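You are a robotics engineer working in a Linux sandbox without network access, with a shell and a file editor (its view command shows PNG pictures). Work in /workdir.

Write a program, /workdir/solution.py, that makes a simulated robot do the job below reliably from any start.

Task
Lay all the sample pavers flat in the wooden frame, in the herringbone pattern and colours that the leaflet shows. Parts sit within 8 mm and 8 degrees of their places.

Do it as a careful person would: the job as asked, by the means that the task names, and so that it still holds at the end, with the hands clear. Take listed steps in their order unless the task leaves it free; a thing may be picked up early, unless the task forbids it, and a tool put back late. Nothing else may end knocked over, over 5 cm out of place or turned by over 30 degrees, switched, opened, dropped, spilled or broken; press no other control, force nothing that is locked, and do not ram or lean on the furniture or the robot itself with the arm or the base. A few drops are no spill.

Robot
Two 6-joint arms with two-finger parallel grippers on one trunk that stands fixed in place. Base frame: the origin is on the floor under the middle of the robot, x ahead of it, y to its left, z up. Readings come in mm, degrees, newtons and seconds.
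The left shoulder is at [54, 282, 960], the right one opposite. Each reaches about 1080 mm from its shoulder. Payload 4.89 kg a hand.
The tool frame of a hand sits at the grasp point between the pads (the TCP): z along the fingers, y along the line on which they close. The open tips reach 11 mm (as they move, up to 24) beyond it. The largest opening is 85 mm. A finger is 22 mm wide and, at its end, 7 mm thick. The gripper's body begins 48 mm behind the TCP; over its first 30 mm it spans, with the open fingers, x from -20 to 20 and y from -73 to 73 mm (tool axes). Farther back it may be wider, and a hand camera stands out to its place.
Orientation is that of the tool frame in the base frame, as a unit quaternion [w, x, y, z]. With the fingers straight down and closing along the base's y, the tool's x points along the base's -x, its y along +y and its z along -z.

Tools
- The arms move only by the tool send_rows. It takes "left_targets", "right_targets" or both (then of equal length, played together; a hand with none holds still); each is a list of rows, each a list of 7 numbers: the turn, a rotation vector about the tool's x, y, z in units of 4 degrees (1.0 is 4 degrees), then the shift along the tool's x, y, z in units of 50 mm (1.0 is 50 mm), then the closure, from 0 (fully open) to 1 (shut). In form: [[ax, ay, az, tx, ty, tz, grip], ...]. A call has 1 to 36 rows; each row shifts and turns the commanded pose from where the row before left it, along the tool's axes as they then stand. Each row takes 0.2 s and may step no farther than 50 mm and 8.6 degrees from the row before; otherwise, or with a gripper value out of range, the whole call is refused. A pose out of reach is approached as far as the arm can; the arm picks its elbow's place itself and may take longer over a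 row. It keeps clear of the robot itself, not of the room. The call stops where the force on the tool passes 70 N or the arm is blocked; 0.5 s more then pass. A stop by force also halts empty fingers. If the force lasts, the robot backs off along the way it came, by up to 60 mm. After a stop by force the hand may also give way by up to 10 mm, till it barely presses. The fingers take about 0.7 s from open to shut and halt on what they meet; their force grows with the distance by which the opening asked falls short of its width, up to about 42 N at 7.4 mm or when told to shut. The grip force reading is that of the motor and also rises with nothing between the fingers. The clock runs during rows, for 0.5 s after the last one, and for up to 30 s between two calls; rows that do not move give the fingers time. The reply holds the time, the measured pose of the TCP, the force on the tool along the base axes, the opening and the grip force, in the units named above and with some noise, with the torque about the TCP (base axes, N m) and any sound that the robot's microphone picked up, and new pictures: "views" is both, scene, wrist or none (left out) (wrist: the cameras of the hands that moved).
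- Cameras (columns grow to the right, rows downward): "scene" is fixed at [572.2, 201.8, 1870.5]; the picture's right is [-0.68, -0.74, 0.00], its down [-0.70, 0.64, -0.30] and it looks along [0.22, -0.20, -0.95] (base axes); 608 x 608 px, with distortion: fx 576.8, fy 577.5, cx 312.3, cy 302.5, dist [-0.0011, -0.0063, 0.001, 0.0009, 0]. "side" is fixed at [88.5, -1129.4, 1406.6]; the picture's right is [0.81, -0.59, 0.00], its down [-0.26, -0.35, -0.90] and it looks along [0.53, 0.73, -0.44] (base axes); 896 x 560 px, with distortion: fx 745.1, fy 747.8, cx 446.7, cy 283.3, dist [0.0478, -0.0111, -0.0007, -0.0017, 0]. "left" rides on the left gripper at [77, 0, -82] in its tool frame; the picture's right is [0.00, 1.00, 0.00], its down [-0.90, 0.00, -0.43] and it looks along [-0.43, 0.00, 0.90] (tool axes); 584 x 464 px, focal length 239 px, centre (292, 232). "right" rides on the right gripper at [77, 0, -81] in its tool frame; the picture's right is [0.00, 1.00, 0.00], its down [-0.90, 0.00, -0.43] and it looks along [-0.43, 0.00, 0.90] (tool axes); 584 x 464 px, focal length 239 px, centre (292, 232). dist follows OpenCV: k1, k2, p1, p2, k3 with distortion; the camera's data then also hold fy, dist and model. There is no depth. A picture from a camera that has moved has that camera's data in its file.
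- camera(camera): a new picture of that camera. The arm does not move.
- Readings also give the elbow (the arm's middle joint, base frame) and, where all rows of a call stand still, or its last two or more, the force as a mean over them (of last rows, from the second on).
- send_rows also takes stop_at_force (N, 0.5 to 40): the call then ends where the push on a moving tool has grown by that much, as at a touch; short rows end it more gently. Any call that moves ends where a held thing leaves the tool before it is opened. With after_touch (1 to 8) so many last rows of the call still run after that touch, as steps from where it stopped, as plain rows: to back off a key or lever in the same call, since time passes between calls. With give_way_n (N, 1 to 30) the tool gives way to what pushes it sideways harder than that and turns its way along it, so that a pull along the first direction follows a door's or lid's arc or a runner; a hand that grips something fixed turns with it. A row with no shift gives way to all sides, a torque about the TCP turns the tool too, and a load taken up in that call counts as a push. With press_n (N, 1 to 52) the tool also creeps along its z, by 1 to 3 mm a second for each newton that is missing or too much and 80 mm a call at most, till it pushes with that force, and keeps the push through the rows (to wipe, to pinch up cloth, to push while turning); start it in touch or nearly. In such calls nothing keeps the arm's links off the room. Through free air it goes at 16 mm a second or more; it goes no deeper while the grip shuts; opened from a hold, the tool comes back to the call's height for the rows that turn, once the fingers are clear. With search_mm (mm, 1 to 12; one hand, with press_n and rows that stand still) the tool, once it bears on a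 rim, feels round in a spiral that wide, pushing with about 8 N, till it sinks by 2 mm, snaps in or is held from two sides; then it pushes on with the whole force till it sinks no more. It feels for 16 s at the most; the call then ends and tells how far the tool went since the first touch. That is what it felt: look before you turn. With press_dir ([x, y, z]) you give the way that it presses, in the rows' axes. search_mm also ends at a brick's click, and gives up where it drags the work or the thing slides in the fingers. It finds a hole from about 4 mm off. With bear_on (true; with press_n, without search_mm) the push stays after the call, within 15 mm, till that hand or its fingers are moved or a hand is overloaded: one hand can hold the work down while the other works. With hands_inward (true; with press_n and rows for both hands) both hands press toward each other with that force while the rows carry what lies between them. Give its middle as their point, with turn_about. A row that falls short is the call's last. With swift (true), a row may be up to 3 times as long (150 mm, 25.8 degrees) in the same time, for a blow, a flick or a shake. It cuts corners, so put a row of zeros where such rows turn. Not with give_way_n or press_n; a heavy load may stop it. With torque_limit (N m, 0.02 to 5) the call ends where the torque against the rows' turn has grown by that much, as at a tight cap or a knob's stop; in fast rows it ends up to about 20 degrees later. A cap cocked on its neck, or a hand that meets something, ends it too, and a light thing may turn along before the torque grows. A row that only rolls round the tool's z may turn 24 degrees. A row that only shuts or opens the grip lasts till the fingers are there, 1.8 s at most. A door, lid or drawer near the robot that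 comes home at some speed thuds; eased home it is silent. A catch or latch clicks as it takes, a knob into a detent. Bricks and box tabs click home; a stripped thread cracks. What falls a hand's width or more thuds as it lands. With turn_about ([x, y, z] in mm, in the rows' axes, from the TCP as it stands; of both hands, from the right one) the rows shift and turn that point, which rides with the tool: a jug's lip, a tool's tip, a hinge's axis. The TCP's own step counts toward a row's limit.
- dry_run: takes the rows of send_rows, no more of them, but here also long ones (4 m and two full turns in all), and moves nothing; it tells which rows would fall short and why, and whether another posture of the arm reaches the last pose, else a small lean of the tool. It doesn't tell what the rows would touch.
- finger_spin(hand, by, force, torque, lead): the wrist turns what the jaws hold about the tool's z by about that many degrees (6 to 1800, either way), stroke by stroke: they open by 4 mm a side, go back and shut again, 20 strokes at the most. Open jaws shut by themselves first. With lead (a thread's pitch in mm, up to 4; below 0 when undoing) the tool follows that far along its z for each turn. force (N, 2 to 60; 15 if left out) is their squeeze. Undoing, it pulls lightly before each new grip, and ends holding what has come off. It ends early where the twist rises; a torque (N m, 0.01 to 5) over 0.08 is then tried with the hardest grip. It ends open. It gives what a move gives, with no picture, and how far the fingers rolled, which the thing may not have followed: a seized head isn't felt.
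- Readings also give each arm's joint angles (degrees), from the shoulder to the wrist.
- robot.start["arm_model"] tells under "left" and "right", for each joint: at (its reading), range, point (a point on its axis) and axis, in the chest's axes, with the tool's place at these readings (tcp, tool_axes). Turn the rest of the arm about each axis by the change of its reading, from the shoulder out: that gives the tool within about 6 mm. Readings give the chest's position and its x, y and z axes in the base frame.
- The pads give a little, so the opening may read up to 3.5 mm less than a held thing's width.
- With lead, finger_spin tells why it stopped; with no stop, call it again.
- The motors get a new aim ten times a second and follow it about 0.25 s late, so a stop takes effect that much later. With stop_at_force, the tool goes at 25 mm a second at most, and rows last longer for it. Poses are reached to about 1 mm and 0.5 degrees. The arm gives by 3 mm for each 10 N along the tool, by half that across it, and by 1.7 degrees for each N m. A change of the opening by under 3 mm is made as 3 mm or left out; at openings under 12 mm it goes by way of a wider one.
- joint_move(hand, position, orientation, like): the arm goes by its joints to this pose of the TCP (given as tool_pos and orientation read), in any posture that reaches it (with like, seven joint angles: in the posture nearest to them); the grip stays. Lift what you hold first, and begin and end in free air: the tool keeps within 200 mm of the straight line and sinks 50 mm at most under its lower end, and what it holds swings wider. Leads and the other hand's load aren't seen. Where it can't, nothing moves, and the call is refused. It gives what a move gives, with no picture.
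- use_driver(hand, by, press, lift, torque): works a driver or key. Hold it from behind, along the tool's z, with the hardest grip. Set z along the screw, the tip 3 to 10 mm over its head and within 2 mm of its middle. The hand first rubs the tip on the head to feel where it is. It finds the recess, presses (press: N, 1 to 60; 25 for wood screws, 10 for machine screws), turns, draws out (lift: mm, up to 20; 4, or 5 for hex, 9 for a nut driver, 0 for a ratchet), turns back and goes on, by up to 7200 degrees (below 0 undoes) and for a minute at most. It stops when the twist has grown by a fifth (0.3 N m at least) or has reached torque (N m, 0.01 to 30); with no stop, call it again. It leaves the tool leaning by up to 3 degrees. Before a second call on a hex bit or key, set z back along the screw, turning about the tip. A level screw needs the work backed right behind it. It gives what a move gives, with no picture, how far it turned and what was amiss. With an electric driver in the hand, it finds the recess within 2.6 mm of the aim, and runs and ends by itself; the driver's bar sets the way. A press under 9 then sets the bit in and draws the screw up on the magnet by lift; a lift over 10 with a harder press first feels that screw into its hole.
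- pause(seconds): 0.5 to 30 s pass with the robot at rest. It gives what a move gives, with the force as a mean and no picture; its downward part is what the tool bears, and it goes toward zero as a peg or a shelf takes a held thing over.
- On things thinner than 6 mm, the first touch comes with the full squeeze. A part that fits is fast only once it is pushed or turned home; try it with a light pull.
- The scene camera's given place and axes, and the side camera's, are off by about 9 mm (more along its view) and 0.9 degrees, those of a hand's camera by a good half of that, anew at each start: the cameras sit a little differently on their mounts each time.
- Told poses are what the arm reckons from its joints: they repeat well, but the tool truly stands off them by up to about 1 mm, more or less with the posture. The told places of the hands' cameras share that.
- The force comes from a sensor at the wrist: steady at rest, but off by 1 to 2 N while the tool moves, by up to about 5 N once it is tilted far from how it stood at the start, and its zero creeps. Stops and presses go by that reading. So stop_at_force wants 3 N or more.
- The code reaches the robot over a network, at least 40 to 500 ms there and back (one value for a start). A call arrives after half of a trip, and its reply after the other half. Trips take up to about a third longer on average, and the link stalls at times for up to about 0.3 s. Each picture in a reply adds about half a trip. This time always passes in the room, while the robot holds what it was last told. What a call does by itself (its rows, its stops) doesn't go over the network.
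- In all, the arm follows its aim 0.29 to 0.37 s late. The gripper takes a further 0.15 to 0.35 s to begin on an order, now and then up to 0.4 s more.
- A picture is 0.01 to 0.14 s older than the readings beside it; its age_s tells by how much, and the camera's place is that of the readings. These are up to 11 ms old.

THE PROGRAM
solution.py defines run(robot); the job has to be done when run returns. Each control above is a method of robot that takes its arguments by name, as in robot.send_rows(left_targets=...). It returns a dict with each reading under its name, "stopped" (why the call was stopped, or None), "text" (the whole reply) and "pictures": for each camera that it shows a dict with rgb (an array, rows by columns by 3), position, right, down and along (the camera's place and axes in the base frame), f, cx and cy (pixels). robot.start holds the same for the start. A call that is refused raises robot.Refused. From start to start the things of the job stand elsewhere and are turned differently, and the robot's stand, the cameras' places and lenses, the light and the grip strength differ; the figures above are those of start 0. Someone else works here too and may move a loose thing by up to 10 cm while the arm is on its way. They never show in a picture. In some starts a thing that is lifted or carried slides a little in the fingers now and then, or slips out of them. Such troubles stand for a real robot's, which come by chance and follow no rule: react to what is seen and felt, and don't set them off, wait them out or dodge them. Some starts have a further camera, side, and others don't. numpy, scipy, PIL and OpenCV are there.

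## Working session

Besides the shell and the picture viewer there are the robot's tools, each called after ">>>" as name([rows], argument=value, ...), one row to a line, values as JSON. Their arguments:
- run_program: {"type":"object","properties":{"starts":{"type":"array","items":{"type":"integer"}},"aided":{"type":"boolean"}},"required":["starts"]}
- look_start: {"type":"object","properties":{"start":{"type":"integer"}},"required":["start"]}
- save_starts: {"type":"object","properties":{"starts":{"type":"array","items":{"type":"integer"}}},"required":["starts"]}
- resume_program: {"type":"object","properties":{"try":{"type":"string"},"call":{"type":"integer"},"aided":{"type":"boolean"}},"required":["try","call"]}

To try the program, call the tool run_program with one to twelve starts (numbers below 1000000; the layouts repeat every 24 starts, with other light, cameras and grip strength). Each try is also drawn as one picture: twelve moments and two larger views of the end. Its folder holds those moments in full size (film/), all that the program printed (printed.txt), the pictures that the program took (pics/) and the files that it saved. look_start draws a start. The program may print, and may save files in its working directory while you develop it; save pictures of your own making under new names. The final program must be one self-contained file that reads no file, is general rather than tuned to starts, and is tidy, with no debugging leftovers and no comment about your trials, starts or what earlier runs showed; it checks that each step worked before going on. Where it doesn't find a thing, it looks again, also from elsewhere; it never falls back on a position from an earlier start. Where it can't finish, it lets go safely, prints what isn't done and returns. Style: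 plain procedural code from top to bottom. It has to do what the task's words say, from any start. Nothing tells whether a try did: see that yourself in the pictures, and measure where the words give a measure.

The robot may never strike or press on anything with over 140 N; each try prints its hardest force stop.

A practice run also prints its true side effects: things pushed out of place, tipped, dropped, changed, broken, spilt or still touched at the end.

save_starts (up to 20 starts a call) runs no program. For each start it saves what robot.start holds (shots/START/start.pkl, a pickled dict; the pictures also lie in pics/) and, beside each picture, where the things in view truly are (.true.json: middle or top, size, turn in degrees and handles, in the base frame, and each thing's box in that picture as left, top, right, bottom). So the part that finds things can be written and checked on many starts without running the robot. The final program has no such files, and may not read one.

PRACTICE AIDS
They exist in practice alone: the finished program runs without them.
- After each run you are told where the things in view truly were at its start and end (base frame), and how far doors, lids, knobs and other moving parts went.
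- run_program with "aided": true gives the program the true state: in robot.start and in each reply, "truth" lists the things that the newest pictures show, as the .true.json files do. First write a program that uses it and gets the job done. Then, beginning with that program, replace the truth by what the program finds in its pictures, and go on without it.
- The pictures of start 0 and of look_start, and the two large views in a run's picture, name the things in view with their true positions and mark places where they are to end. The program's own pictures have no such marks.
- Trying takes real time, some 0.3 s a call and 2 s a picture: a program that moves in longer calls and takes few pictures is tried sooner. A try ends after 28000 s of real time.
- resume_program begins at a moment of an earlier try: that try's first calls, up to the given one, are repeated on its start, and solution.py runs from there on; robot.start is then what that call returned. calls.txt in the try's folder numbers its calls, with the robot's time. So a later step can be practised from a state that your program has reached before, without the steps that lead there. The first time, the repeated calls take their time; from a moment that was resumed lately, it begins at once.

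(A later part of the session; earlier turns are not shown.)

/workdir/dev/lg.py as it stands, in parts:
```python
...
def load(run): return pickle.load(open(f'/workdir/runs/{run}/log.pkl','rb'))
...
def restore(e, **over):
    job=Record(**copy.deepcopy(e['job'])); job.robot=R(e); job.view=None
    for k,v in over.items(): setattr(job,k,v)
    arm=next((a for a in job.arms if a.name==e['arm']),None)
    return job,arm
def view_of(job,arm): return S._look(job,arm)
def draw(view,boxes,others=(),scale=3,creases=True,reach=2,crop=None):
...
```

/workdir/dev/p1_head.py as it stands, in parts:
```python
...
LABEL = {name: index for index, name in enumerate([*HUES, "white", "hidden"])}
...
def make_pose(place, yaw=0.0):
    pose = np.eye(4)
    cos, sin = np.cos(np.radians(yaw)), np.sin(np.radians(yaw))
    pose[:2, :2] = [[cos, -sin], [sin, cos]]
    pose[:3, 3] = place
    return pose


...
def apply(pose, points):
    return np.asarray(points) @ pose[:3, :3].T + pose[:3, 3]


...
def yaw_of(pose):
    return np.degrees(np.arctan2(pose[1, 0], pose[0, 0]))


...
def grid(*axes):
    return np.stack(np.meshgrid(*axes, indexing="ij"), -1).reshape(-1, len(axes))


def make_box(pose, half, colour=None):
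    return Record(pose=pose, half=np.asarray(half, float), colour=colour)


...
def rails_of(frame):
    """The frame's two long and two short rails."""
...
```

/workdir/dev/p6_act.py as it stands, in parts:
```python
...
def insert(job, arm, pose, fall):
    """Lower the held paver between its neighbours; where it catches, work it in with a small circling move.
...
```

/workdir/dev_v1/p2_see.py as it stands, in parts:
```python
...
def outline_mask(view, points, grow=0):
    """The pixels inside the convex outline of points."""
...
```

>>> run_program(starts=[1,2,3,4], aided=true)

```text
start 1: the program ran to its end; ended at 37 s after 16 calls; force stops 0; side effects: none; picture: runs/008_start1/film.png
truly, at the start (base frame, mm): grey half paver middle [768.0, 428.0, 752.0], turned 140.0 degrees; beige paver middle [653.0, -265.0, 752.0], turned -154.0 degrees; beige paver middle [942.0, 53.0, 752.0], turned 129.0 degrees; grey half paver middle [908.0, 286.0, 752.0], turned -20.0 degrees; red paver middle [977.0, -557.0, 752.0], turned -157.0 degrees; red paver middle [663.0, 190.0, 752.0], turned -17.0 degrees; red paver middle [769.0, 252.0, 752.0], turned -74.0 degrees; red paver middle [688.0, -384.0, 752.0], turned -113.0 degrees; grey half paver middle [975.0, -345.0, 752.0], turned 54.0 degrees; beige paver middle [1021.0, -247.0, 752.0], turned 19.0 degrees; beige paver middle [874.0, 200.0, 752.0], turned -176.0 degrees; beige paver middle [948.0, -154.0, 752.0], turned -93.0 degrees; grey half paver middle [622.0, 324.0, 752.0], turned -89.0 degrees; grey half paver middle [745.0, 354.0, 752.0], turned 57.0 degrees; red paver middle [635.0, 77.0, 752.0], turned 144.0 degrees; red paver middle [633.0, -111.0, 752.0], turned 78.0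 degrees
truly, at the end (base frame, mm): grey half paver middle [768.0, 428.0, 752.0], turned 140.0 degrees; beige paver middle [653.0, -265.0, 752.0], turned -154.0 degrees; beige paver middle [942.0, 53.0, 752.0], turned 129.0 degrees; grey half paver middle [908.0, 286.0, 752.0], turned -20.0 degrees; red paver middle [977.0, -557.0, 752.0], turned -157.0 degrees; red paver middle [663.0, 190.0, 752.0], turned -17.0 degrees; red paver middle [769.0, 252.0, 752.0], turned -74.0 degrees; red paver middle [688.0, -384.0, 752.0], turned -113.0 degrees; grey half paver middle [975.0, -345.0, 752.0], turned 54.0 degrees; beige paver middle [1021.0, -247.0, 752.0], turned 19.0 degrees; beige paver middle [874.0, 200.0, 752.0], turned -176.0 degrees; beige paver middle [948.0, -154.0, 752.0], turned -93.0 degrees; grey half paver middle [622.0, 324.0, 752.0], turned -89.0 degrees; grey half paver middle [745.0, 354.0, 752.0], turned 57.0 degrees; red paver middle [635.0, 77.0, 752.0], turned 144.0 degrees; red paver middle [633.0, -111.0, 752.0], turned 78.0 degrees
Not done: the frame cannot be measured
real 35 cpu 2 robot 37

start 2: the program ran to its end; ended at 290 s after 151 calls; force stops 0; side effects: none; picture: runs/008_start2/film.png
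truly, at the start (base frame, mm): grey half paver middle [1076.0, 406.0, 752.0], turned 96.0 degrees; beige paver middle [643.0, -137.0, 752.0], turned 83.0 degrees; beige paver middle [942.0, 154.0, 752.0], turned -180.0 degrees; grey half paver middle [780.0, 472.0, 752.0], turned 169.0 degrees; red paver middle [914.0, -341.0, 752.0], turned 64.0 degrees; red paver middle [767.0, 238.0, 752.0], turned -3.0 degrees; red paver middle [841.0, 329.0, 752.0], turned 112.0 degrees; red paver middle [1003.0, -288.0, 752.0], turned 86.0 degrees; grey half paver middle [635.0, -440.0, 752.0], turned -138.0 degrees; beige paver middle [977.0, -140.0, 752.0], turned 24.0 degrees; beige paver middle [626.0, 125.0, 752.0], turned -43.0 degrees; beige paver middle [849.0, -255.0, 752.0], turned 5.0 degrees; grey half paver middle [920.0, 233.0, 752.0], turned 30.0 degrees; grey half paver middle [722.0, 375.0, 752.0], turned 47.0 degrees; red paver middle [732.0, 300.0, 752.0], turned 171.0 degrees; red paver middle [740.0, -312.0, 752.0], turned -58.0 degrees
truly, at the end (base frame, mm): grey half paver middle [1076.0, 406.0, 752.0], turned 96.0 degrees; beige paver middle [838.0, 103.0, 762.0], turned -180.0 degrees; beige paver middle [942.0, 154.0, 752.0], turned -180.0 degrees; grey half paver middle [735.0, 63.0, 762.0], turned 178.0 degrees; red paver middle [914.0, -341.0, 752.0], turned 64.0 degrees; red paver middle [776.0, 83.0, 762.0], turned 89.0 degrees; red paver middle [841.0, 329.0, 752.0], turned 112.0 degrees; red paver middle [1003.0, -288.0, 752.0], turned 86.0 degrees; grey half paver middle [635.0, -440.0, 752.0], turned -138.0 degrees; beige paver middle [977.0, -140.0, 752.0], turned 24.0 degrees; beige paver middle [796.0, 146.0, 762.0], turned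 0.0 degrees; beige paver middle [849.0, -255.0, 752.0], turned 5.0 degrees; grey half paver middle [858.0, 145.0, 762.0], turned 0.0 degrees; grey half paver middle [857.0, 61.0, 762.0], turned -90.0 degrees; red paver middle [733.0, 125.0, 762.0], turned -90.0 degrees; red paver middle [806.0, -39.0, 762.0], turned 56.0 degrees
[147] STOPPED stopped in row 18 (right hand): the held thing left the tool; the commanded pose is now the measured one
[147] LOST [806.1 -12.1 826.6]
Not done: lost
real 263 cpu 11 robot 290

start 3: the program ran to its end; ended at 85 s after 40 calls; force stops 0; side effects: none; picture: runs/008_start3/film.png
truly, at the start (base frame, mm): grey half paver middle [808.0, 376.0, 752.0], turned 18.0 degrees; beige paver middle [620.0, -359.0, 752.0], turned -99.0 degrees; beige paver middle [881.0, 261.0, 752.0], turned -36.0 degrees; grey half paver middle [696.0, 295.0, 752.0], turned 55.0 degrees; red paver middle [844.0, -358.0, 752.0], turned 163.0 degrees; red paver middle [631.0, -1.0, 752.0], turned -110.0 degrees; red paver middle [830.0, 138.0, 752.0], turned 8.0 degrees; red paver middle [882.0, -454.0, 752.0], turned 6.0 degrees; grey half paver middle [973.0, -409.0, 752.0], turned -90.0 degrees; beige paver middle [904.0, -590.0, 752.0], turned -53.0 degrees; beige paver middle [723.0, 406.0, 752.0], turned -16.0 degrees; beige paver middle [798.0, -576.0, 752.0], turned 81.0 degrees; grey half paver middle [789.0, 241.0, 752.0], turned -12.0 degrees; grey half paver middle [969.0, 306.0, 752.0], turned -96.0 degrees; red paver middle [691.0, 175.0, 752.0], turned 2.0 degrees; red paver middle [639.0, -161.0, 752.0], turned 118.0 degrees
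truly, at the end (base frame, mm): grey half paver middle [808.0, 376.0, 752.0], turned 18.0 degrees; beige paver middle [620.0, -359.0, 752.0], turned -99.0 degrees; beige paver middle [881.0, 261.0, 752.0], turned -36.0 degrees; grey half paver middle [696.0, 295.0, 752.0], turned 55.0 degrees; red paver middle [844.0, -358.0, 752.0], turned 163.0 degrees; red paver middle [631.0, -1.0, 752.0], turned -110.0 degrees; red paver middle [830.0, 138.0, 752.0], turned 8.0 degrees; red paver middle [882.0, -454.0, 752.0], turned 6.0 degrees; grey half paver middle [973.0, -409.0, 752.0], turned -90.0 degrees; beige paver middle [904.0, -590.0, 752.0], turned -53.0 degrees; beige paver middle [723.0, 406.0, 752.0], turned -16.0 degrees; beige paver middle [798.0, -576.0, 752.0], turned 81.0 degrees; grey half paver middle [821.0, 129.0, 776.0], turned 10.0 degrees; grey half paver middle [969.0, 306.0, 752.0], turned -96.0 degrees; red paver middle [691.0, 175.0, 752.0], turned 2.0 degrees; red paver middle [639.0, -161.0, 752.0], turned 118.0 degrees
[36] STOPPED stopped in row 7 (left hand): the held thing left the tool; the commanded pose is now the measured one
[36] LOST [855.36  46.47 822.92]
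Not done: lost
real 85 cpu 6 robot 84

start 4: the program ran to its end; ended at 620 s after 346 calls; force stops 0; side effects: none; picture: runs/008_start4/film.png
truly, at the start (base frame, mm): grey half paver middle [634.0, -33.0, 752.0], turned 97.0 degrees; beige paver middle [636.0, -282.0, 752.0], turned -76.0 degrees; beige paver middle [924.0, 97.0, 752.0], turned 4.0 degrees; grey half paver middle [771.0, 366.0, 752.0], turned 43.0 degrees; red paver middle [966.0, -472.0, 752.0], turned 169.0 degrees; red paver middle [775.0, 104.0, 752.0], turned 83.0 degrees; red paver middle [964.0, 183.0, 752.0], turned 16.0 degrees; red paver middle [743.0, -400.0, 752.0], turned 6.0 degrees; grey half paver middle [812.0, -529.0, 752.0], turned -171.0 degrees; beige paver middle [968.0, -382.0, 752.0], turned -130.0 degrees; beige paver middle [765.0, 239.0, 752.0], turned 177.0 degrees; beige paver middle [861.0, -447.0, 752.0], turned -4.0 degrees; grey half paver middle [640.0, 294.0, 752.0], turned 35.0 degrees; grey half paver middle [960.0, -21.0, 752.0], turned 168.0 degrees; red paver middle [673.0, 139.0, 752.0], turned 112.0 degrees; red paver middle [694.0, -503.0, 752.0], turned 2.0 degrees
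truly, at the end (base frame, mm): grey half paver middle [858.0, -88.0, 762.0], turned -180.0 degrees; beige paver middle [837.0, -46.0, 762.0], turned 0.0 degrees; beige paver middle [796.0, -5.0, 762.0], turned 0.0 degrees; grey half paver middle [734.0, -88.0, 762.0], turned -1.0 degrees; red paver middle [775.0, -233.0, 762.0], turned -90.0 degrees; red paver middle [817.0, -107.0, 762.0], turned 90.0 degrees; red paver middle [775.0, -67.0, 762.0], turned 90.0 degrees; red paver middle [858.0, -151.0, 762.0], turned 89.0 degrees; grey half paver middle [857.0, -254.0, 762.0], turned -90.0 degrees; beige paver middle [838.0, -213.0, 762.0], turned 179.0 degrees; beige paver middle [753.0, -131.0, 762.0], turned -180.0 degrees; beige paver middle [796.0, -171.0, 762.0], turned 1.0 degrees; grey half paver middle [858.0, -5.0, 762.0], turned 0.0 degrees; grey half paver middle [733.0, -254.0, 762.0], turned -178.0 degrees; red paver middle [733.0, -192.0, 762.0], turned 90.0 degrees; red paver middle [816.0, -274.0, 762.0], turned 91.0 degrees
[33] MISSED 0.0
real 517 cpu 21 robot 620
```

```bash
cd /workdir; cat runs/008_start1/log.txt; echo; cat runs/008_start3/log.txt; echo; cat runs/008_start2/log.txt | cut -c1-170
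```

```text
[15] calibrated right [  5.82  -9.52   7.91  -0.53  -0.23  -2.01  -0.94  -2.38 -16.25   2.14] 0.33 0.13

[15] calibrated right [ 3.77  4.72 -2.36 -0.35  0.1   0.44  5.45  5.17  4.75 -0.32] 0.9 0.22
[28] calibrated left [ 0.98 -0.17 -4.5  -0.04  0.3   0.05 -0.84 -0.93 -0.68  0.  ] 0.84 0.15
[28] survey [ 794.38 -100.95  749.57] -89.94 [-16.79 -31.68  15.48  -1.87   0.32  -0.24] 19
[28] ways [(0, 'l'), (-15, 'rl'), (-15, 'rl'), (-15, 'rl'), (-15, 'rl'), (0, 'r'), (0, 'rl'), (-15, 'rl'), (-15, 'r'), (-15, 'r'), (-15, 'rl'), (0, 'rl'), (-15, 'rl'), (0, 'r'), (0, 'r'), (-15, 'r'), (0, 'r'), (-15, 'r'), (0, 'r')]
[30] plan 0 left grey [787.79 239.76 751.57] 77.92 1.0 0.84 None
[35] held 1.0 59 [ 0.4  -0.09 -0.98 -0.05 -1.08  0.05]
[36] STOPPED stopped in row 7 (left hand): the held thing left the tool; the commanded pose is now the measured one
[36] LOST [855.36  46.47 822.92]

[15] calibrated right [-2.94  2.11  4.59  0.12 -0.27 -0.49  3.17 -5.4  -4.36  0.36] 0.9 0.15
[28] calibrated left [-0.28  1.73 10.91  0.22  0.06 -0.07 -0.14  0.02 -0.85  0.  ] 0.91 0.17
[28] survey [794.86  -0.14 749.59] -90.0 [ -7.77 -22.51  -1.68  -0.9   -0.07  -0.08] 19
[28] ways [(0, 'l'), (-15, 'l'), (-15, 'rl'), (-15, 'rl'), (-15, 'rl'), (0, 'l'), (0, 'rl'), (-15, 'rl'), (-15, 'rl'), (-15, 'rl'), (-15, 'rl'), (0, 'rl'), (-15, 'rl'), (
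[30] plan 0 left grey [919.76 232.73 751.59] 30.38 1.0 0.88 None
[35] held 0.78 60 [ 0.11  0.08  0.19 -0.01 -0.27 -0.09]
[37] held 0.76 58 [-0.09  0.11  0.21  0.04  1.36  0.15]
[37] frame 0.96 89 [-0.11  0.04  0.02  0.    0.    0.02]
[37] roomiest 0 [0. 0. 0.] 0.0
[39] down -0.13 1.0 [ 0.9  -0.31] [-0.5 -0.1  2.4] 40.0
[39] release 0 1.0 [ 0.37  0.84 -0.13 -0.13 -0.11  0.37] [-0.5 -0.1  2.4]
[43] frame 0.96 129 [0.13 0.06 0.02 0.   0.   0.03]
[43] laid 0 score 0.92 0.92 66 [0.39 1.01 0.41] coarse [0.03 2.17 0.04] moved [0.02 0.17 0.04]
[45] plan 1 left beige [ 643.02 -136.83  751.62] 83.01 1.0 0.99 None
[50] held 0.99 92 [ 0.07  0.14  0.3  -0.32 -0.34  0.22]
[52] held 0.9 94 [ 0.66 -0.28 -1.2  -0.21 -1.34  0.05]
[52] frame 0.96 101 [-0.08  0.22 -0.22  0.    0.   -0.01]
[52] roomiest 1 [-0.   -0.43 -0.01] 0.11
[54] down 0.45 0.0 [ 0.46 -0.05] [-0.7 -0.3  1.4] 40.0
[54] release 1 0.0 [ 0.43 -0.33  0.43  0.34  0.07 -0.04] [-0.7 -0.3  1.4]
[58] frame 0.96 125 [-0.25 -0.27 -0.07  0.    0.    0.  ]
[58] laid 1 score 0.43 0.8 96 [ 0.68 -0.58 -0.15] coarse [ 2.26 -0.26 -0.11] moved [ 0.26 -0.26 -0.11]
[60] plan 2 left beige [625.84 124.82 751.33] 137.14 0.99 1.0 None
[65] held 0.92 93 [-0.41  0.07  0.54  0.03 -0.37  0.24]
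[67] held 0.9 92 [-0.18  0.09 -0.11  0.01 -0.38 -0.09]
[67] frame 0.86 181 [ 0.33  0.02  0.14  0.    0.   -0.  ]
[67] roomiest 2 [0. 0. 0.] 0.0
[69] down 0.65 1.0 [0.52 0.25] [-0.9  0.4  1.3] 40.0
[69] release 2 1.0 [ 0.53  0.19  0.66  0.   -0.03 -0.23] [-0.9  0.4  1.3]
[73] frame 0.83 191 [-0.21  0.02  0.17  0.    0.    0.  ]
[73] laid 2 score 0.62 0.83 96 [ 0.75 -0.1   0.02] coarse [2.21 0.72 0.25] moved [ 0.22 -0.28  0.25]
[77] plan 3 left red [731.71 300.19 751.64] 170.66 1.0 1.0 None
[82] held 0.9 92 [ 0.23  0.   -0.24 -0.   -0.72 -0.04]
[84] held 0.91 93 [ 0.41  0.21 -0.85 -0.08 -1.12  0.05]
[84] frame 0.97 99 [ 0.41 -0.03 -0.15  0.    0.   -0.01]
[84] roomiest 3 [0. 0. 0.] 0.0
[86] down 0.04 0.0 [0.27 0.47] [-0.6  0.6  0.3] 40.0
[86] release 3 0.0 [-0.49  0.13  0.05 -0.08  0.04  0.37] [-0.6  0.6  0.3]
[90] frame 0.97 158 [-0.12  0.16  0.11  0.    0.   -0.01]
[90] laid 3 score 0.8 0.86 96 [0.03 0.09 0.4 ] coarse [-2.48 -0.03  0.04] moved [ 0.52 -0.05  0.04]
[92] plan 4 left red [767.22 238.45 751.6 ] -2.73 1.0 1.0 None
[97] held 1.0 93 [ 0.02  0.09  0.01  0.08 -0.24  0.21]
[99] held 0.81 93 [-0.    0.44  1.63  0.17 -3.22  0.59]
[99] frame 0.96 134 [ 0.13  0.07  0.21  0.    0.   -0.02]
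[99] roomiest 4 [0.09 0.29 0.01] 0.07
[101] down 3.09 0.0 [ 0.62 -0.09] [ 0.  -0.8  0.6] 40.0
[103] down 0.29 0.0 [0.22 0.01] [-0.3  0.   8.8] 40.0
[103] release 4 0.0 [ 0.07  0.55  0.29  0.07  0.   -0.01] [-0.3  0.   8.8]
[107] frame 1.0 165 [ 0.07 -0.17 -0.4   0.    0.   -0.03]
[107] laid 4 score 0.79 0.6 96 [ 2.32  0.97 -0.57] coarse [ 0.25  0.42 -0.57] moved [ 2.25  0.42 -0.57]
[109] plan 5 left grey [722.32 374.57 751.4 ] 46.71 1.0 0.92 None
[114] held 0.79 58 [-0.19  0.03 -0.05  0.1  -1.38 -0.06]
[116] held 0.76 58 [ 0.13  0.07 -0.28  0.08 -0.32  0.19]
[116] frame 0.87 108 [-0.    0.36 -0.29  0.    0.    0.03]
[116] roomiest 5 [ 0.53 -0.02 -0.06] 0.13
[118] down 1.7 2.0 [ 0.26 -0.66] [-0.1 -0.7  1.3] 40.0
[118] release 5 2.0 [ 1.19  0.17  1.7  -0.16 -0.01 -0.11] [-0.1 -0.7  1.3]
[122] frame 0.84 158 [-0.03 -0.01 -0.12  0.    0.    0.01]
[122] laid 5 score 0.87 0.91 45 [ 1.28 -0.27 -0.22] coarse [ 1.08 -0.44 -0.11] moved [ 0.08 -0.44 -0.11]
[124] plan 6 left grey [779.94 472.84 750.99] 79.71 1.0 0.85 None
[129] held 0.9 59 [ 0.02  0.08  0.38  0.09 -1.17 -0.38]
[131] held 0.95 59 [ 0.02  0.02 -0.24  0.04 -1.02 -0.02]
[131] frame 0.98 301 [-0.44 -0.67  0.42  0.    0.   -0.01]
[131] roomiest 6 [0.13 0.   0.02] 0.03
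[133] down 8.13 9.0 [-0.15  0.04] [-1.9  0.2  3.6] 40.0
[134] release 6 9.0 [-0.07 -0.15  8.14 -0.01  0.34  0.09] [-1.  -0.3  2.6]
[138] frame 0.98 314 [0.28 0.07 0.28 0.   0.   0.01]
[138] laid 6 score 0.84 0.6 52 [-0.69  1.04 -2.15] coarse [ 0.35  1.2  -0.74] moved [-0.62  1.19 -2.24]
[141] plan 7 right red [ 739.85 -311.95  751.69] 121.92 1.0 0.99 None
[146] held 1.0 93 [ 0.27  0.01 -1.12  0.19 -0.78 -0.05]
[147] STOPPED stopped in row 18 (right hand): the held thing left the tool; the commanded pose is now the measured one
[147] LOST [806.1 -12.1 826.6]
```

```bash
cd /workdir; cat runs/008_start4/log.txt | grep -vE "frame|held|roomiest" | cut -c1-170
```

```text
[15] calibrated right [ 5.1  -1.12 -7.53 -0.07  0.13 -0.44 -4.    5.24  6.25  0.44] 0.88 0.14
[28] calibrated left [ 1.65 -3.61  6.64  0.21  0.38 -0.3  -0.08  0.64 -0.2   0.  ] 0.86 0.18
[28] survey [ 794.51 -149.57  750.31] -89.88 [ 10.72 -29.35   2.48  -1.03  -0.66   0.77] 19
[28] ways [(0, 'rl'), (-15, 'rl'), (-15, 'rl'), (-15, 'rl'), (-15, 'rl'), (0, 'r'), (0, 'rl'), (-15, 'r'), (-15, 'r'), (-15, 'r'), (-15, 'r'), (0, 'rl'), (-15, 'r'), (0, 
[30] plan 0 left grey [633.36 -32.33 752.31] 6.36 1.0 0.94 None
[33] MISSED 0.0
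[41] plan 0 left grey [638.87 293.8  752.31] 34.61 1.0 0.89 None
[50] down -0.12 0.0 [ 0.44 -0.31] [0.  0.4 3.2] 40.0
[50] release 0 0.0 [ 0.42  0.52 -0.12  0.17 -0.23 -0.19] [0.  0.4 3.2]
[54] laid 0 score 0.9 0.97 66 [ 0.27  0.25 -0.29] coarse [-0.16  1.73 -0.1 ] moved [-0.15 -0.27 -0.1 ]
[56] plan 1 left beige [ 635.34 -281.72  752.42] 103.96 0.98 1.0 None
[65] down 0.39 0.0 [0.  0.1] [0.1 0.8 0.6] 40.0
[65] release 1 0.0 [-0.02 -0.13  0.39  0.    0.01 -0.  ] [0.1 0.8 0.6]
[69] laid 1 score 0.47 0.89 92 [ 0.25  0.15 -0.19] coarse [ 1.26  0.28 -0.19] moved [ 0.26  0.28 -0.19]
[71] plan 2 left beige [923.52  97.89 752.27] 3.9 1.0 1.0 None
[80] down 3.09 2.0 [ 0.24 -0.26] [-0.1  0.2 -1.1] 40.0
[80] release 2 2.0 [ 0.35 -0.16  3.15 -0.01 -0.25 -0.09] [-0.1  0.2 -1.1]
[84] laid 2 score 0.63 0.88 94 [ 0.93  0.01 -0.17] coarse [ 2.58  0.17 -0.08] moved [ 0.58  0.17 -0.08]
[86] plan 3 left red [916.38 292.27 752.23] 38.57 1.0 1.0 None
[95] down 0.26 0.0 [ 0.2  -0.06] [0.  0.  0.4] 40.0
[95] release 3 0.0 [ 0.03  0.14  0.28 -0.08  0.08  0.06] [0.  0.  0.4]
[99] laid 3 score 0.84 0.98 94 [-0.01  0.14  0.09] coarse [-2.03 -0.    0.04] moved [-0.03 -0.01  0.04]
[101] plan 4 left red [963.55 183.01 752.23] 15.56 1.0 1.0 [-12.86  15.32   0.  ]
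[107] plan 4 left red [952.63 196.93 752.23] 15.85 1.0 1.0 None
[116] down 0.41 0.0 [ 0.81 -0.54] [-0.1  0.4 -0.1] 40.0
[116] release 4 0.0 [ 0.6   0.79  0.39 -0.24 -0.11  0.25] [-0.1  0.4 -0.1]
[120] laid 4 score 0.87 0.91 94 [0.31 0.68 0.43] coarse [-2.29 -0.09  0.17] moved [-0.29 -0.11  0.17]
[123] plan 5 right grey [638.18  60.22 752.26] 18.14 1.0 0.85 None
[132] down 0.06 0.0 [ 1.18 -0.62] [ 0.  -1.   2.9] 40.0
[132] release 5 0.0 [ 0.55  1.18  0.06 -0.    0.13 -0.09] [ 0.  -1.   2.9]
[136] laid 5 score 0.9 0.92 62 [ 0.78  1.08 -0.04] coarse [-0.77  0.9   0.04] moved [ 0.22 -0.1   0.04]
[139] plan 6 left grey [770.25 365.79 752.08] 43.4 1.0 0.89 None
[148] down 7.28 8.0 [ 0.83 -0.01] [ 0.9 -0.1  1.6] 40.0
[149] release 6 8.0 [-0.07  0.73  8.18  0.21 -0.23  0.03] [0.7 0.2 0.3]
[153] laid 6 score 0.79 0.88 51 [ 0.35  1.39 -0.5 ] coarse [ 0.42  1.66 -0.53] moved [ 0.42  0.66 -0.53]
[156] plan 7 right red [774.69 104.4  752.17] 83.16 1.0 1.0 None
[165] down -0.04 0.0 [0.39 0.65] [-0.3 -0.5  0.8] 40.0
[165] release 7 0.0 [-0.66  1.06 -0.04 -0.08  0.01  0.27] [-0.3 -0.5  0.8]
[169] laid 7 score 0.87 0.99 86 [-1.34  0.85  0.37] coarse [-1.68 -0.2   0.1 ] moved [-0.68 -0.21  0.1 ]
[171] plan 8 right red [ 742.17 -399.77  752.16] 6.5 1.0 1.0 None
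[180] down -0.09 1.0 [ 0.14 -0.41] [-0.8 -0.7 -0.3] 40.0
[180] release 8 1.0 [ 1.03  0.73 -0.11  0.16 -0.08 -0.02] [-0.8 -0.7 -0.3]
[184] laid 8 score 0.85 0.98 86 [ 0.78  0.5  -0.5 ] coarse [-1.25 -0.23 -0.48] moved [-0.25 -0.23 -0.48]
[186] plan 9 right beige [ 967.88 -381.86  752.06] 49.96 1.0 1.0 None
[195] down 0.74 0.0 [0.27 0.53] [-0.6 -0.7  0.5] 40.0
[195] release 9 0.0 [ 0.23 -0.14  0.75  0.11 -0.01 -0.4 ] [-0.6 -0.7  0.5]
[199] laid 9 score 0.54 0.88 86 [ 0.83 -0.38 -0.76] coarse [ 0.6  -0.24 -0.36] moved [ 0.6  -0.24 -0.36]
[201] plan 10 right beige [ 861.   -446.01  752.08] -4.31 1.0 1.0 None
[210] down 0.64 0.0 [ 0.48 -0.07] [ 0.  -1.  -0.2] 40.0
[210] release 10 0.0 [ 0.53  0.02  0.67 -0.   -0.11 -0.12] [ 0.  -1.  -0.2]
[214] laid 10 score 0.53 0.92 86 [ 0.63  0.22 -0.1 ] coarse [0.09 0.2  0.02] moved [0.09 0.2  0.02]
[217] plan 11 left beige [765.03 239.   751.87] -3.21 1.0 1.0 None
[226] down 7.43 8.0 [-1.15  0.17] [0.  0.4 1.3] 40.0
[227] release 11 8.0 [-1.16 -0.04  7.73  0.    0.04  0.14] [ 0.1  0.3 -0.8]
[231] laid 11 score 0.81 0.95 82 [-0.62 -1.35  0.51] coarse [1.54 0.68 0.37] moved [ 0.53 -1.31  0.37]
[234] plan 12 right red [672.84 138.88 752.15] 112.27 1.0 1.0 None
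[243] down -0.22 0.0 [0.14 0.43] [-0.5  0.   2. ] 40.0
[243] release 12 0.0 [ 0.84  0.14 -0.2  -0.16  0.11  0.14] [-0.5  0.   2. ]
[247] laid 12 score 0.91 0.97 86 [0.86 0.1  0.3 ] coarse [-0.97 -0.03  0.16] moved [ 0.03 -0.04  0.16]
[249] plan 13 right grey [ 811.92 -527.84  752.09] 9.4 1.0 0.83 None
[258] down 0.17 0.0 [0.46 0.32] [ 0.3 -0.5  0.1] 40.0
[258] release 13 0.0 [ 0.42  0.4   0.17 -0.08 -0.1  -0.08] [ 0.3 -0.5  0.1]
[262] laid 13 score 0.89 0.85 62 [ 0.32  0.16 -0.11] coarse [-0.09 -0.23 -0.03] moved [-0.09 -0.23 -0.03]
[264] plan 14 right grey [ 745.73 -645.74  752.05] 2.65 1.0 0.82 None
[273] down -0.18 1.0 [ 0.03 -0.27] [-1.4 -0.4  3.7] 40.0
[273] release 14 1.0 [ 0.41  0.1  -0.18  0.16  0.02  0.  ] [-1.4 -0.4  3.7]
[277] laid 14 score 0.98 0.93 42 [ 0.8  -0.06 -0.12] coarse [ 1.39 -0.16 -0.12] moved [ 0.39 -0.16 -0.12]
[279] plan 15 right red [ 965.68 -471.75  752.04] 168.71 1.0 1.0 None
[288] down -0.12 0.0 [0.58 0.07] [-0.2 -0.1  0.5] 40.0
[288] release 15 0.0 [-0.05  0.88 -0.13  0.08 -0.03 -0.05] [-0.2 -0.1  0.5]
[292] laid 15 score 0.91 0.94 88 [0.05 0.87 0.03] coarse [-0.9  -0.01  0.08] moved [ 0.1  -0.01  0.08]
[294] plan 16 right red [ 693.41 -502.72  752.06] 2.36 1.0 1.0 None
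[303] down 7.37 8.0 [-0.3 -0.1] [-0.7 -0.5  0. ] 40.0
[304] release 16 8.0 [ 0.24 -0.09  7.67  0.   -0.02 -0.17] [-0.8 -0.5 -1.9]
[308] laid 16 score 0.91 0.91 78 [-0.21  0.26  0.45] coarse [-0.45  0.35  0.62] moved [-0.45  0.35  0.62]
[310] plan 17 right beige [ 629.45 -577.52  752.19] 154.1 1.0 1.0 None
[319] down 0.5 1.0 [ 0.13 -0.54] [-0.1 -0.1  0.6] 40.0
[319] release 17 1.0 [ 0.1  -0.52  0.48  0.11  0.06 -0.01] [-0.1 -0.1  0.6]
[323] laid 17 score 0.73 0.66 70 [-1.18 -0.44 -0.24] coarse [ 0.71  0.07 -0.23] moved [-1.29  0.07 -0.23]
[325] plan 18 right grey [959.2  -20.95 752.12] 77.61 1.0 0.98 [ -27.78 -157.57    0.  ]
[331] plan 18 right grey [ 933.01 -176.11  752.12] -11.94 0.99 0.85 None
[340] down 7.98 9.0 [ 0.57 -0.04] [0.1 0.  0.3] 40.0
[341] release 18 9.0 [ 0.42  0.68  8.78 -0.02  0.11 -0.26] [-0.8 -0.5 -0.9]
[345] laid 18 score 0.81 0.64 47 [-0.15  0.13  1.29] coarse [-0.57  1.44  1.54] moved [-0.57 -0.56  1.54]
```

```bash
cd /workdir; python3 - <<'E'
import sys; sys.path.insert(0,'/workdir/dev')
from lg import *
ims=[]
def pic(v): return np.uint8(np.clip(v.rgb*1.3,0,255))[...,::-1]
PAL=np.array([(60,120,60),(40,40,200),(120,200,230),(110,110,110),(20,90,150),(200,80,20),(255,255,255),(0,0,0),(200,0,200)],np.uint8)
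for run,pick in (('008_start2',lambda L:[e for e in L if e['n']==99][0]),('008_start2',lambda L:L[-2]),('008_start3',lambda L:L[-2])):
    L=load(run); job,arm=restore(pick(L)); v=view_of(job,arm)
    ims.append(np.vstack([pic(v),PAL[v.labels]]))
cv2.imwrite('v/a.png',np.hstack(ims))
L=load('008_start1'); ims=[]
for i in range(1,7):
    job,arm=restore(L[i]); v=view_of(job,arm)
    f=job.frame; ims.append(draw(v,rails_of(f),[make_box(f@make_pose([0,0,-10]),[168,85,10])],scale=1,creases=False))
print(f[:3,3],yaw_of(f))
cv2.imwrite('v/b.png',np.vstack([np.hstack(ims[:3]),np.hstack(ims[3:])]))
E
```

```text
[796.36 -66.51 732.44] -89.54679384032227
```

View /workdir/v/a.png

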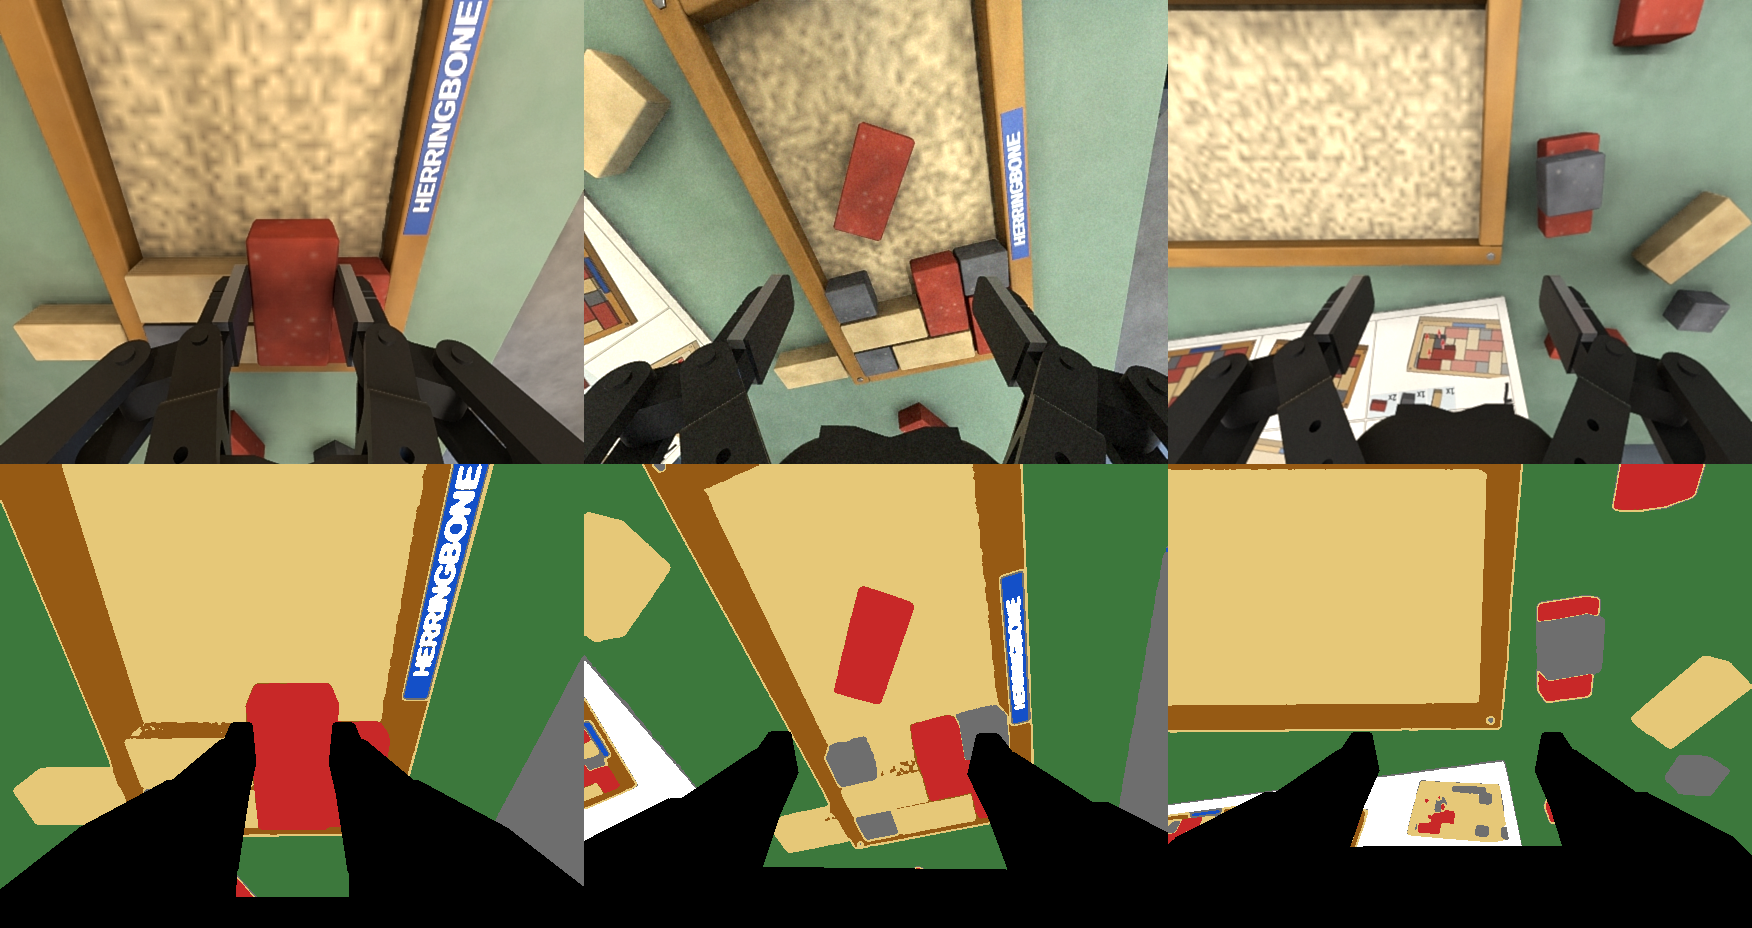

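View /workdir/v/b.png

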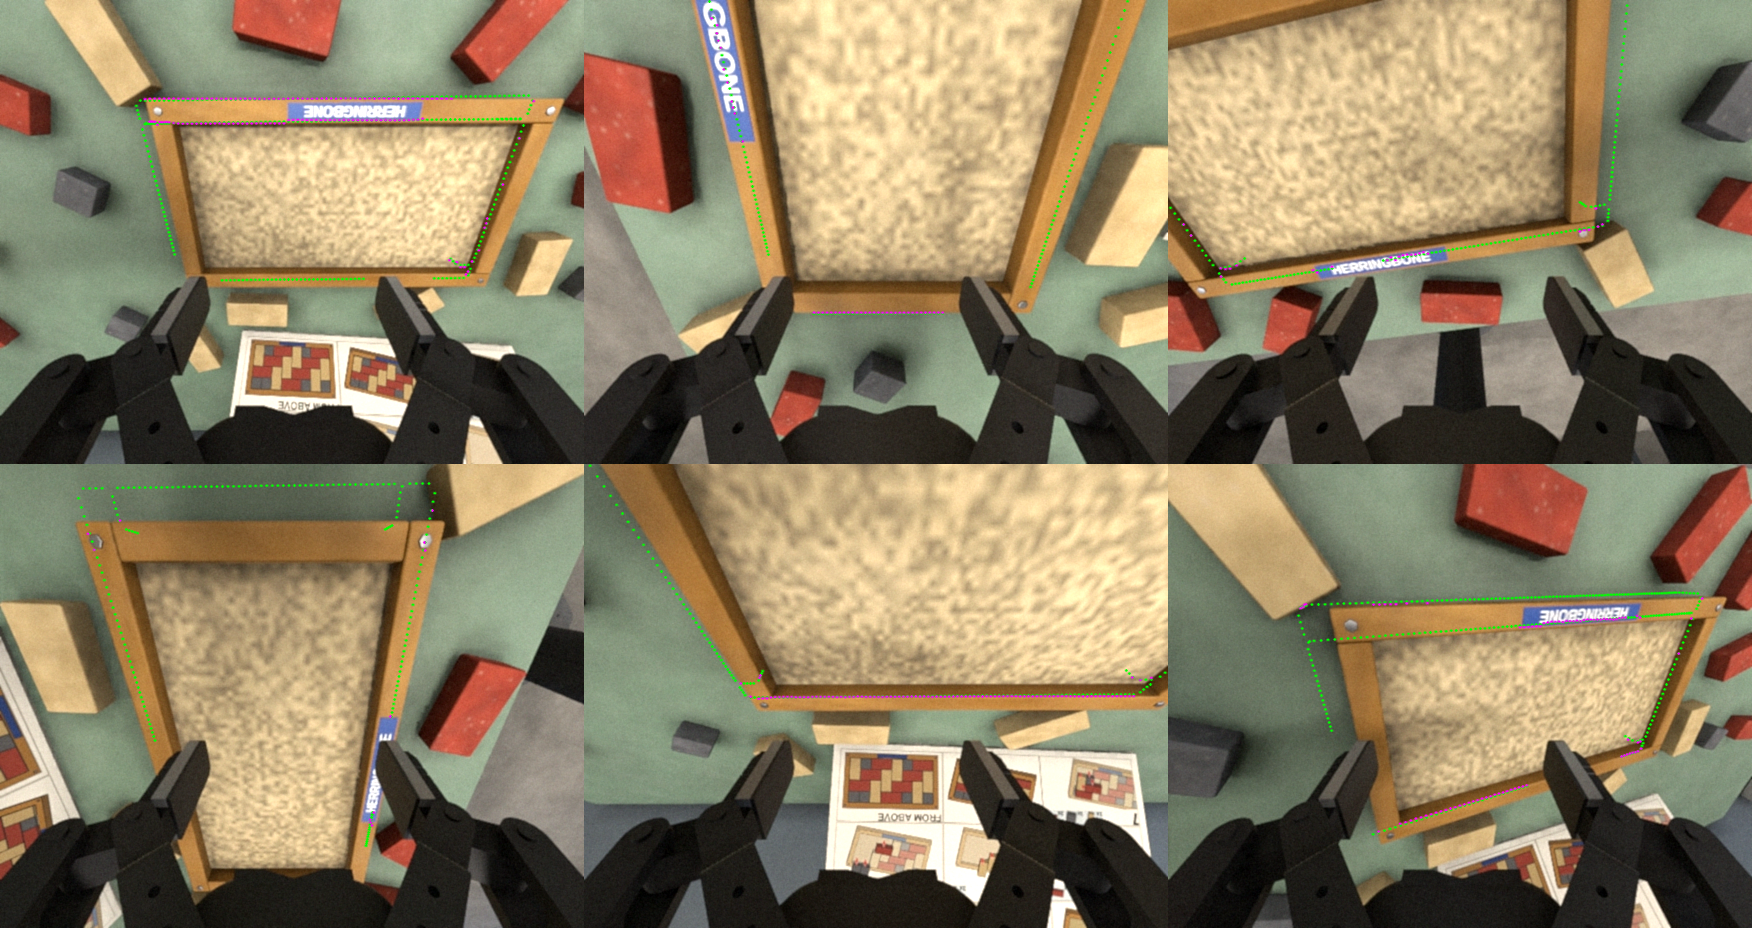

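```bash
cd /workdir; cat > dev/t_sand.py <<'E'
import sys; sys.path.insert(0,'/workdir/dev')
from lg import *
ims=[]
def pic(v): return np.uint8(np.clip(v.rgb*1.3,0,255))[...,::-1]
for run,sel in (('008_start2',lambda L:L[-2]),('008_start2',lambda L:[e for e in L if e['n']==58][0]),('008_start4',lambda L:[e for e in L if e['n']==214][0]),('008_start1',lambda L:L[1])):
    L=load(run); job,arm=restore(sel(L)); v=view_of(job,arm)
    g=np.log(v.rgb.sum(2)+6)
    fine=np.abs(cv2.GaussianBlur(g,(0,0),1.2)-cv2.GaussianBlur(g,(0,0),2.5))
    k=cv2.getStructuringElement(cv2.MORPH_ELLIPSE,(9,9))
    rough=cv2.morphologyEx(fine,cv2.MORPH_CLOSE,k)
    bed=outline_mask(v,apply(job.frame,grid([-60,150],[-70,70],[0])))&(v.labels==LABEL['beige'])
    print(np.percentile(rough[bed],[1,5,25,50])*100, 'table',np.percentile(rough[v.labels==0],[50,75,90])*100)
    ims.append(np.vstack([pic(v),cv2.applyColorMap(np.uint8(np.clip(rough/0.04*255,0,255)),cv2.COLORMAP_JET)]))
cv2.imwrite('v/a.png',cv2.resize(np.hstack(ims),None,fx=.8,fy=.8,interpolation=cv2.INTER_AREA))
E
python3 dev/t_sand.py
```

```text
[0.93 1.17 1.97 2.78] table [0.98 1.25 1.78]
[0.65 0.96 1.58 2.25] table [0.58 0.96 2.06]
[0.48 0.67 1.67 2.73] table [0.32 0.42 0.65]
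[1.82 2.37 3.08 3.77] table [1.01 1.33 2.35]
```

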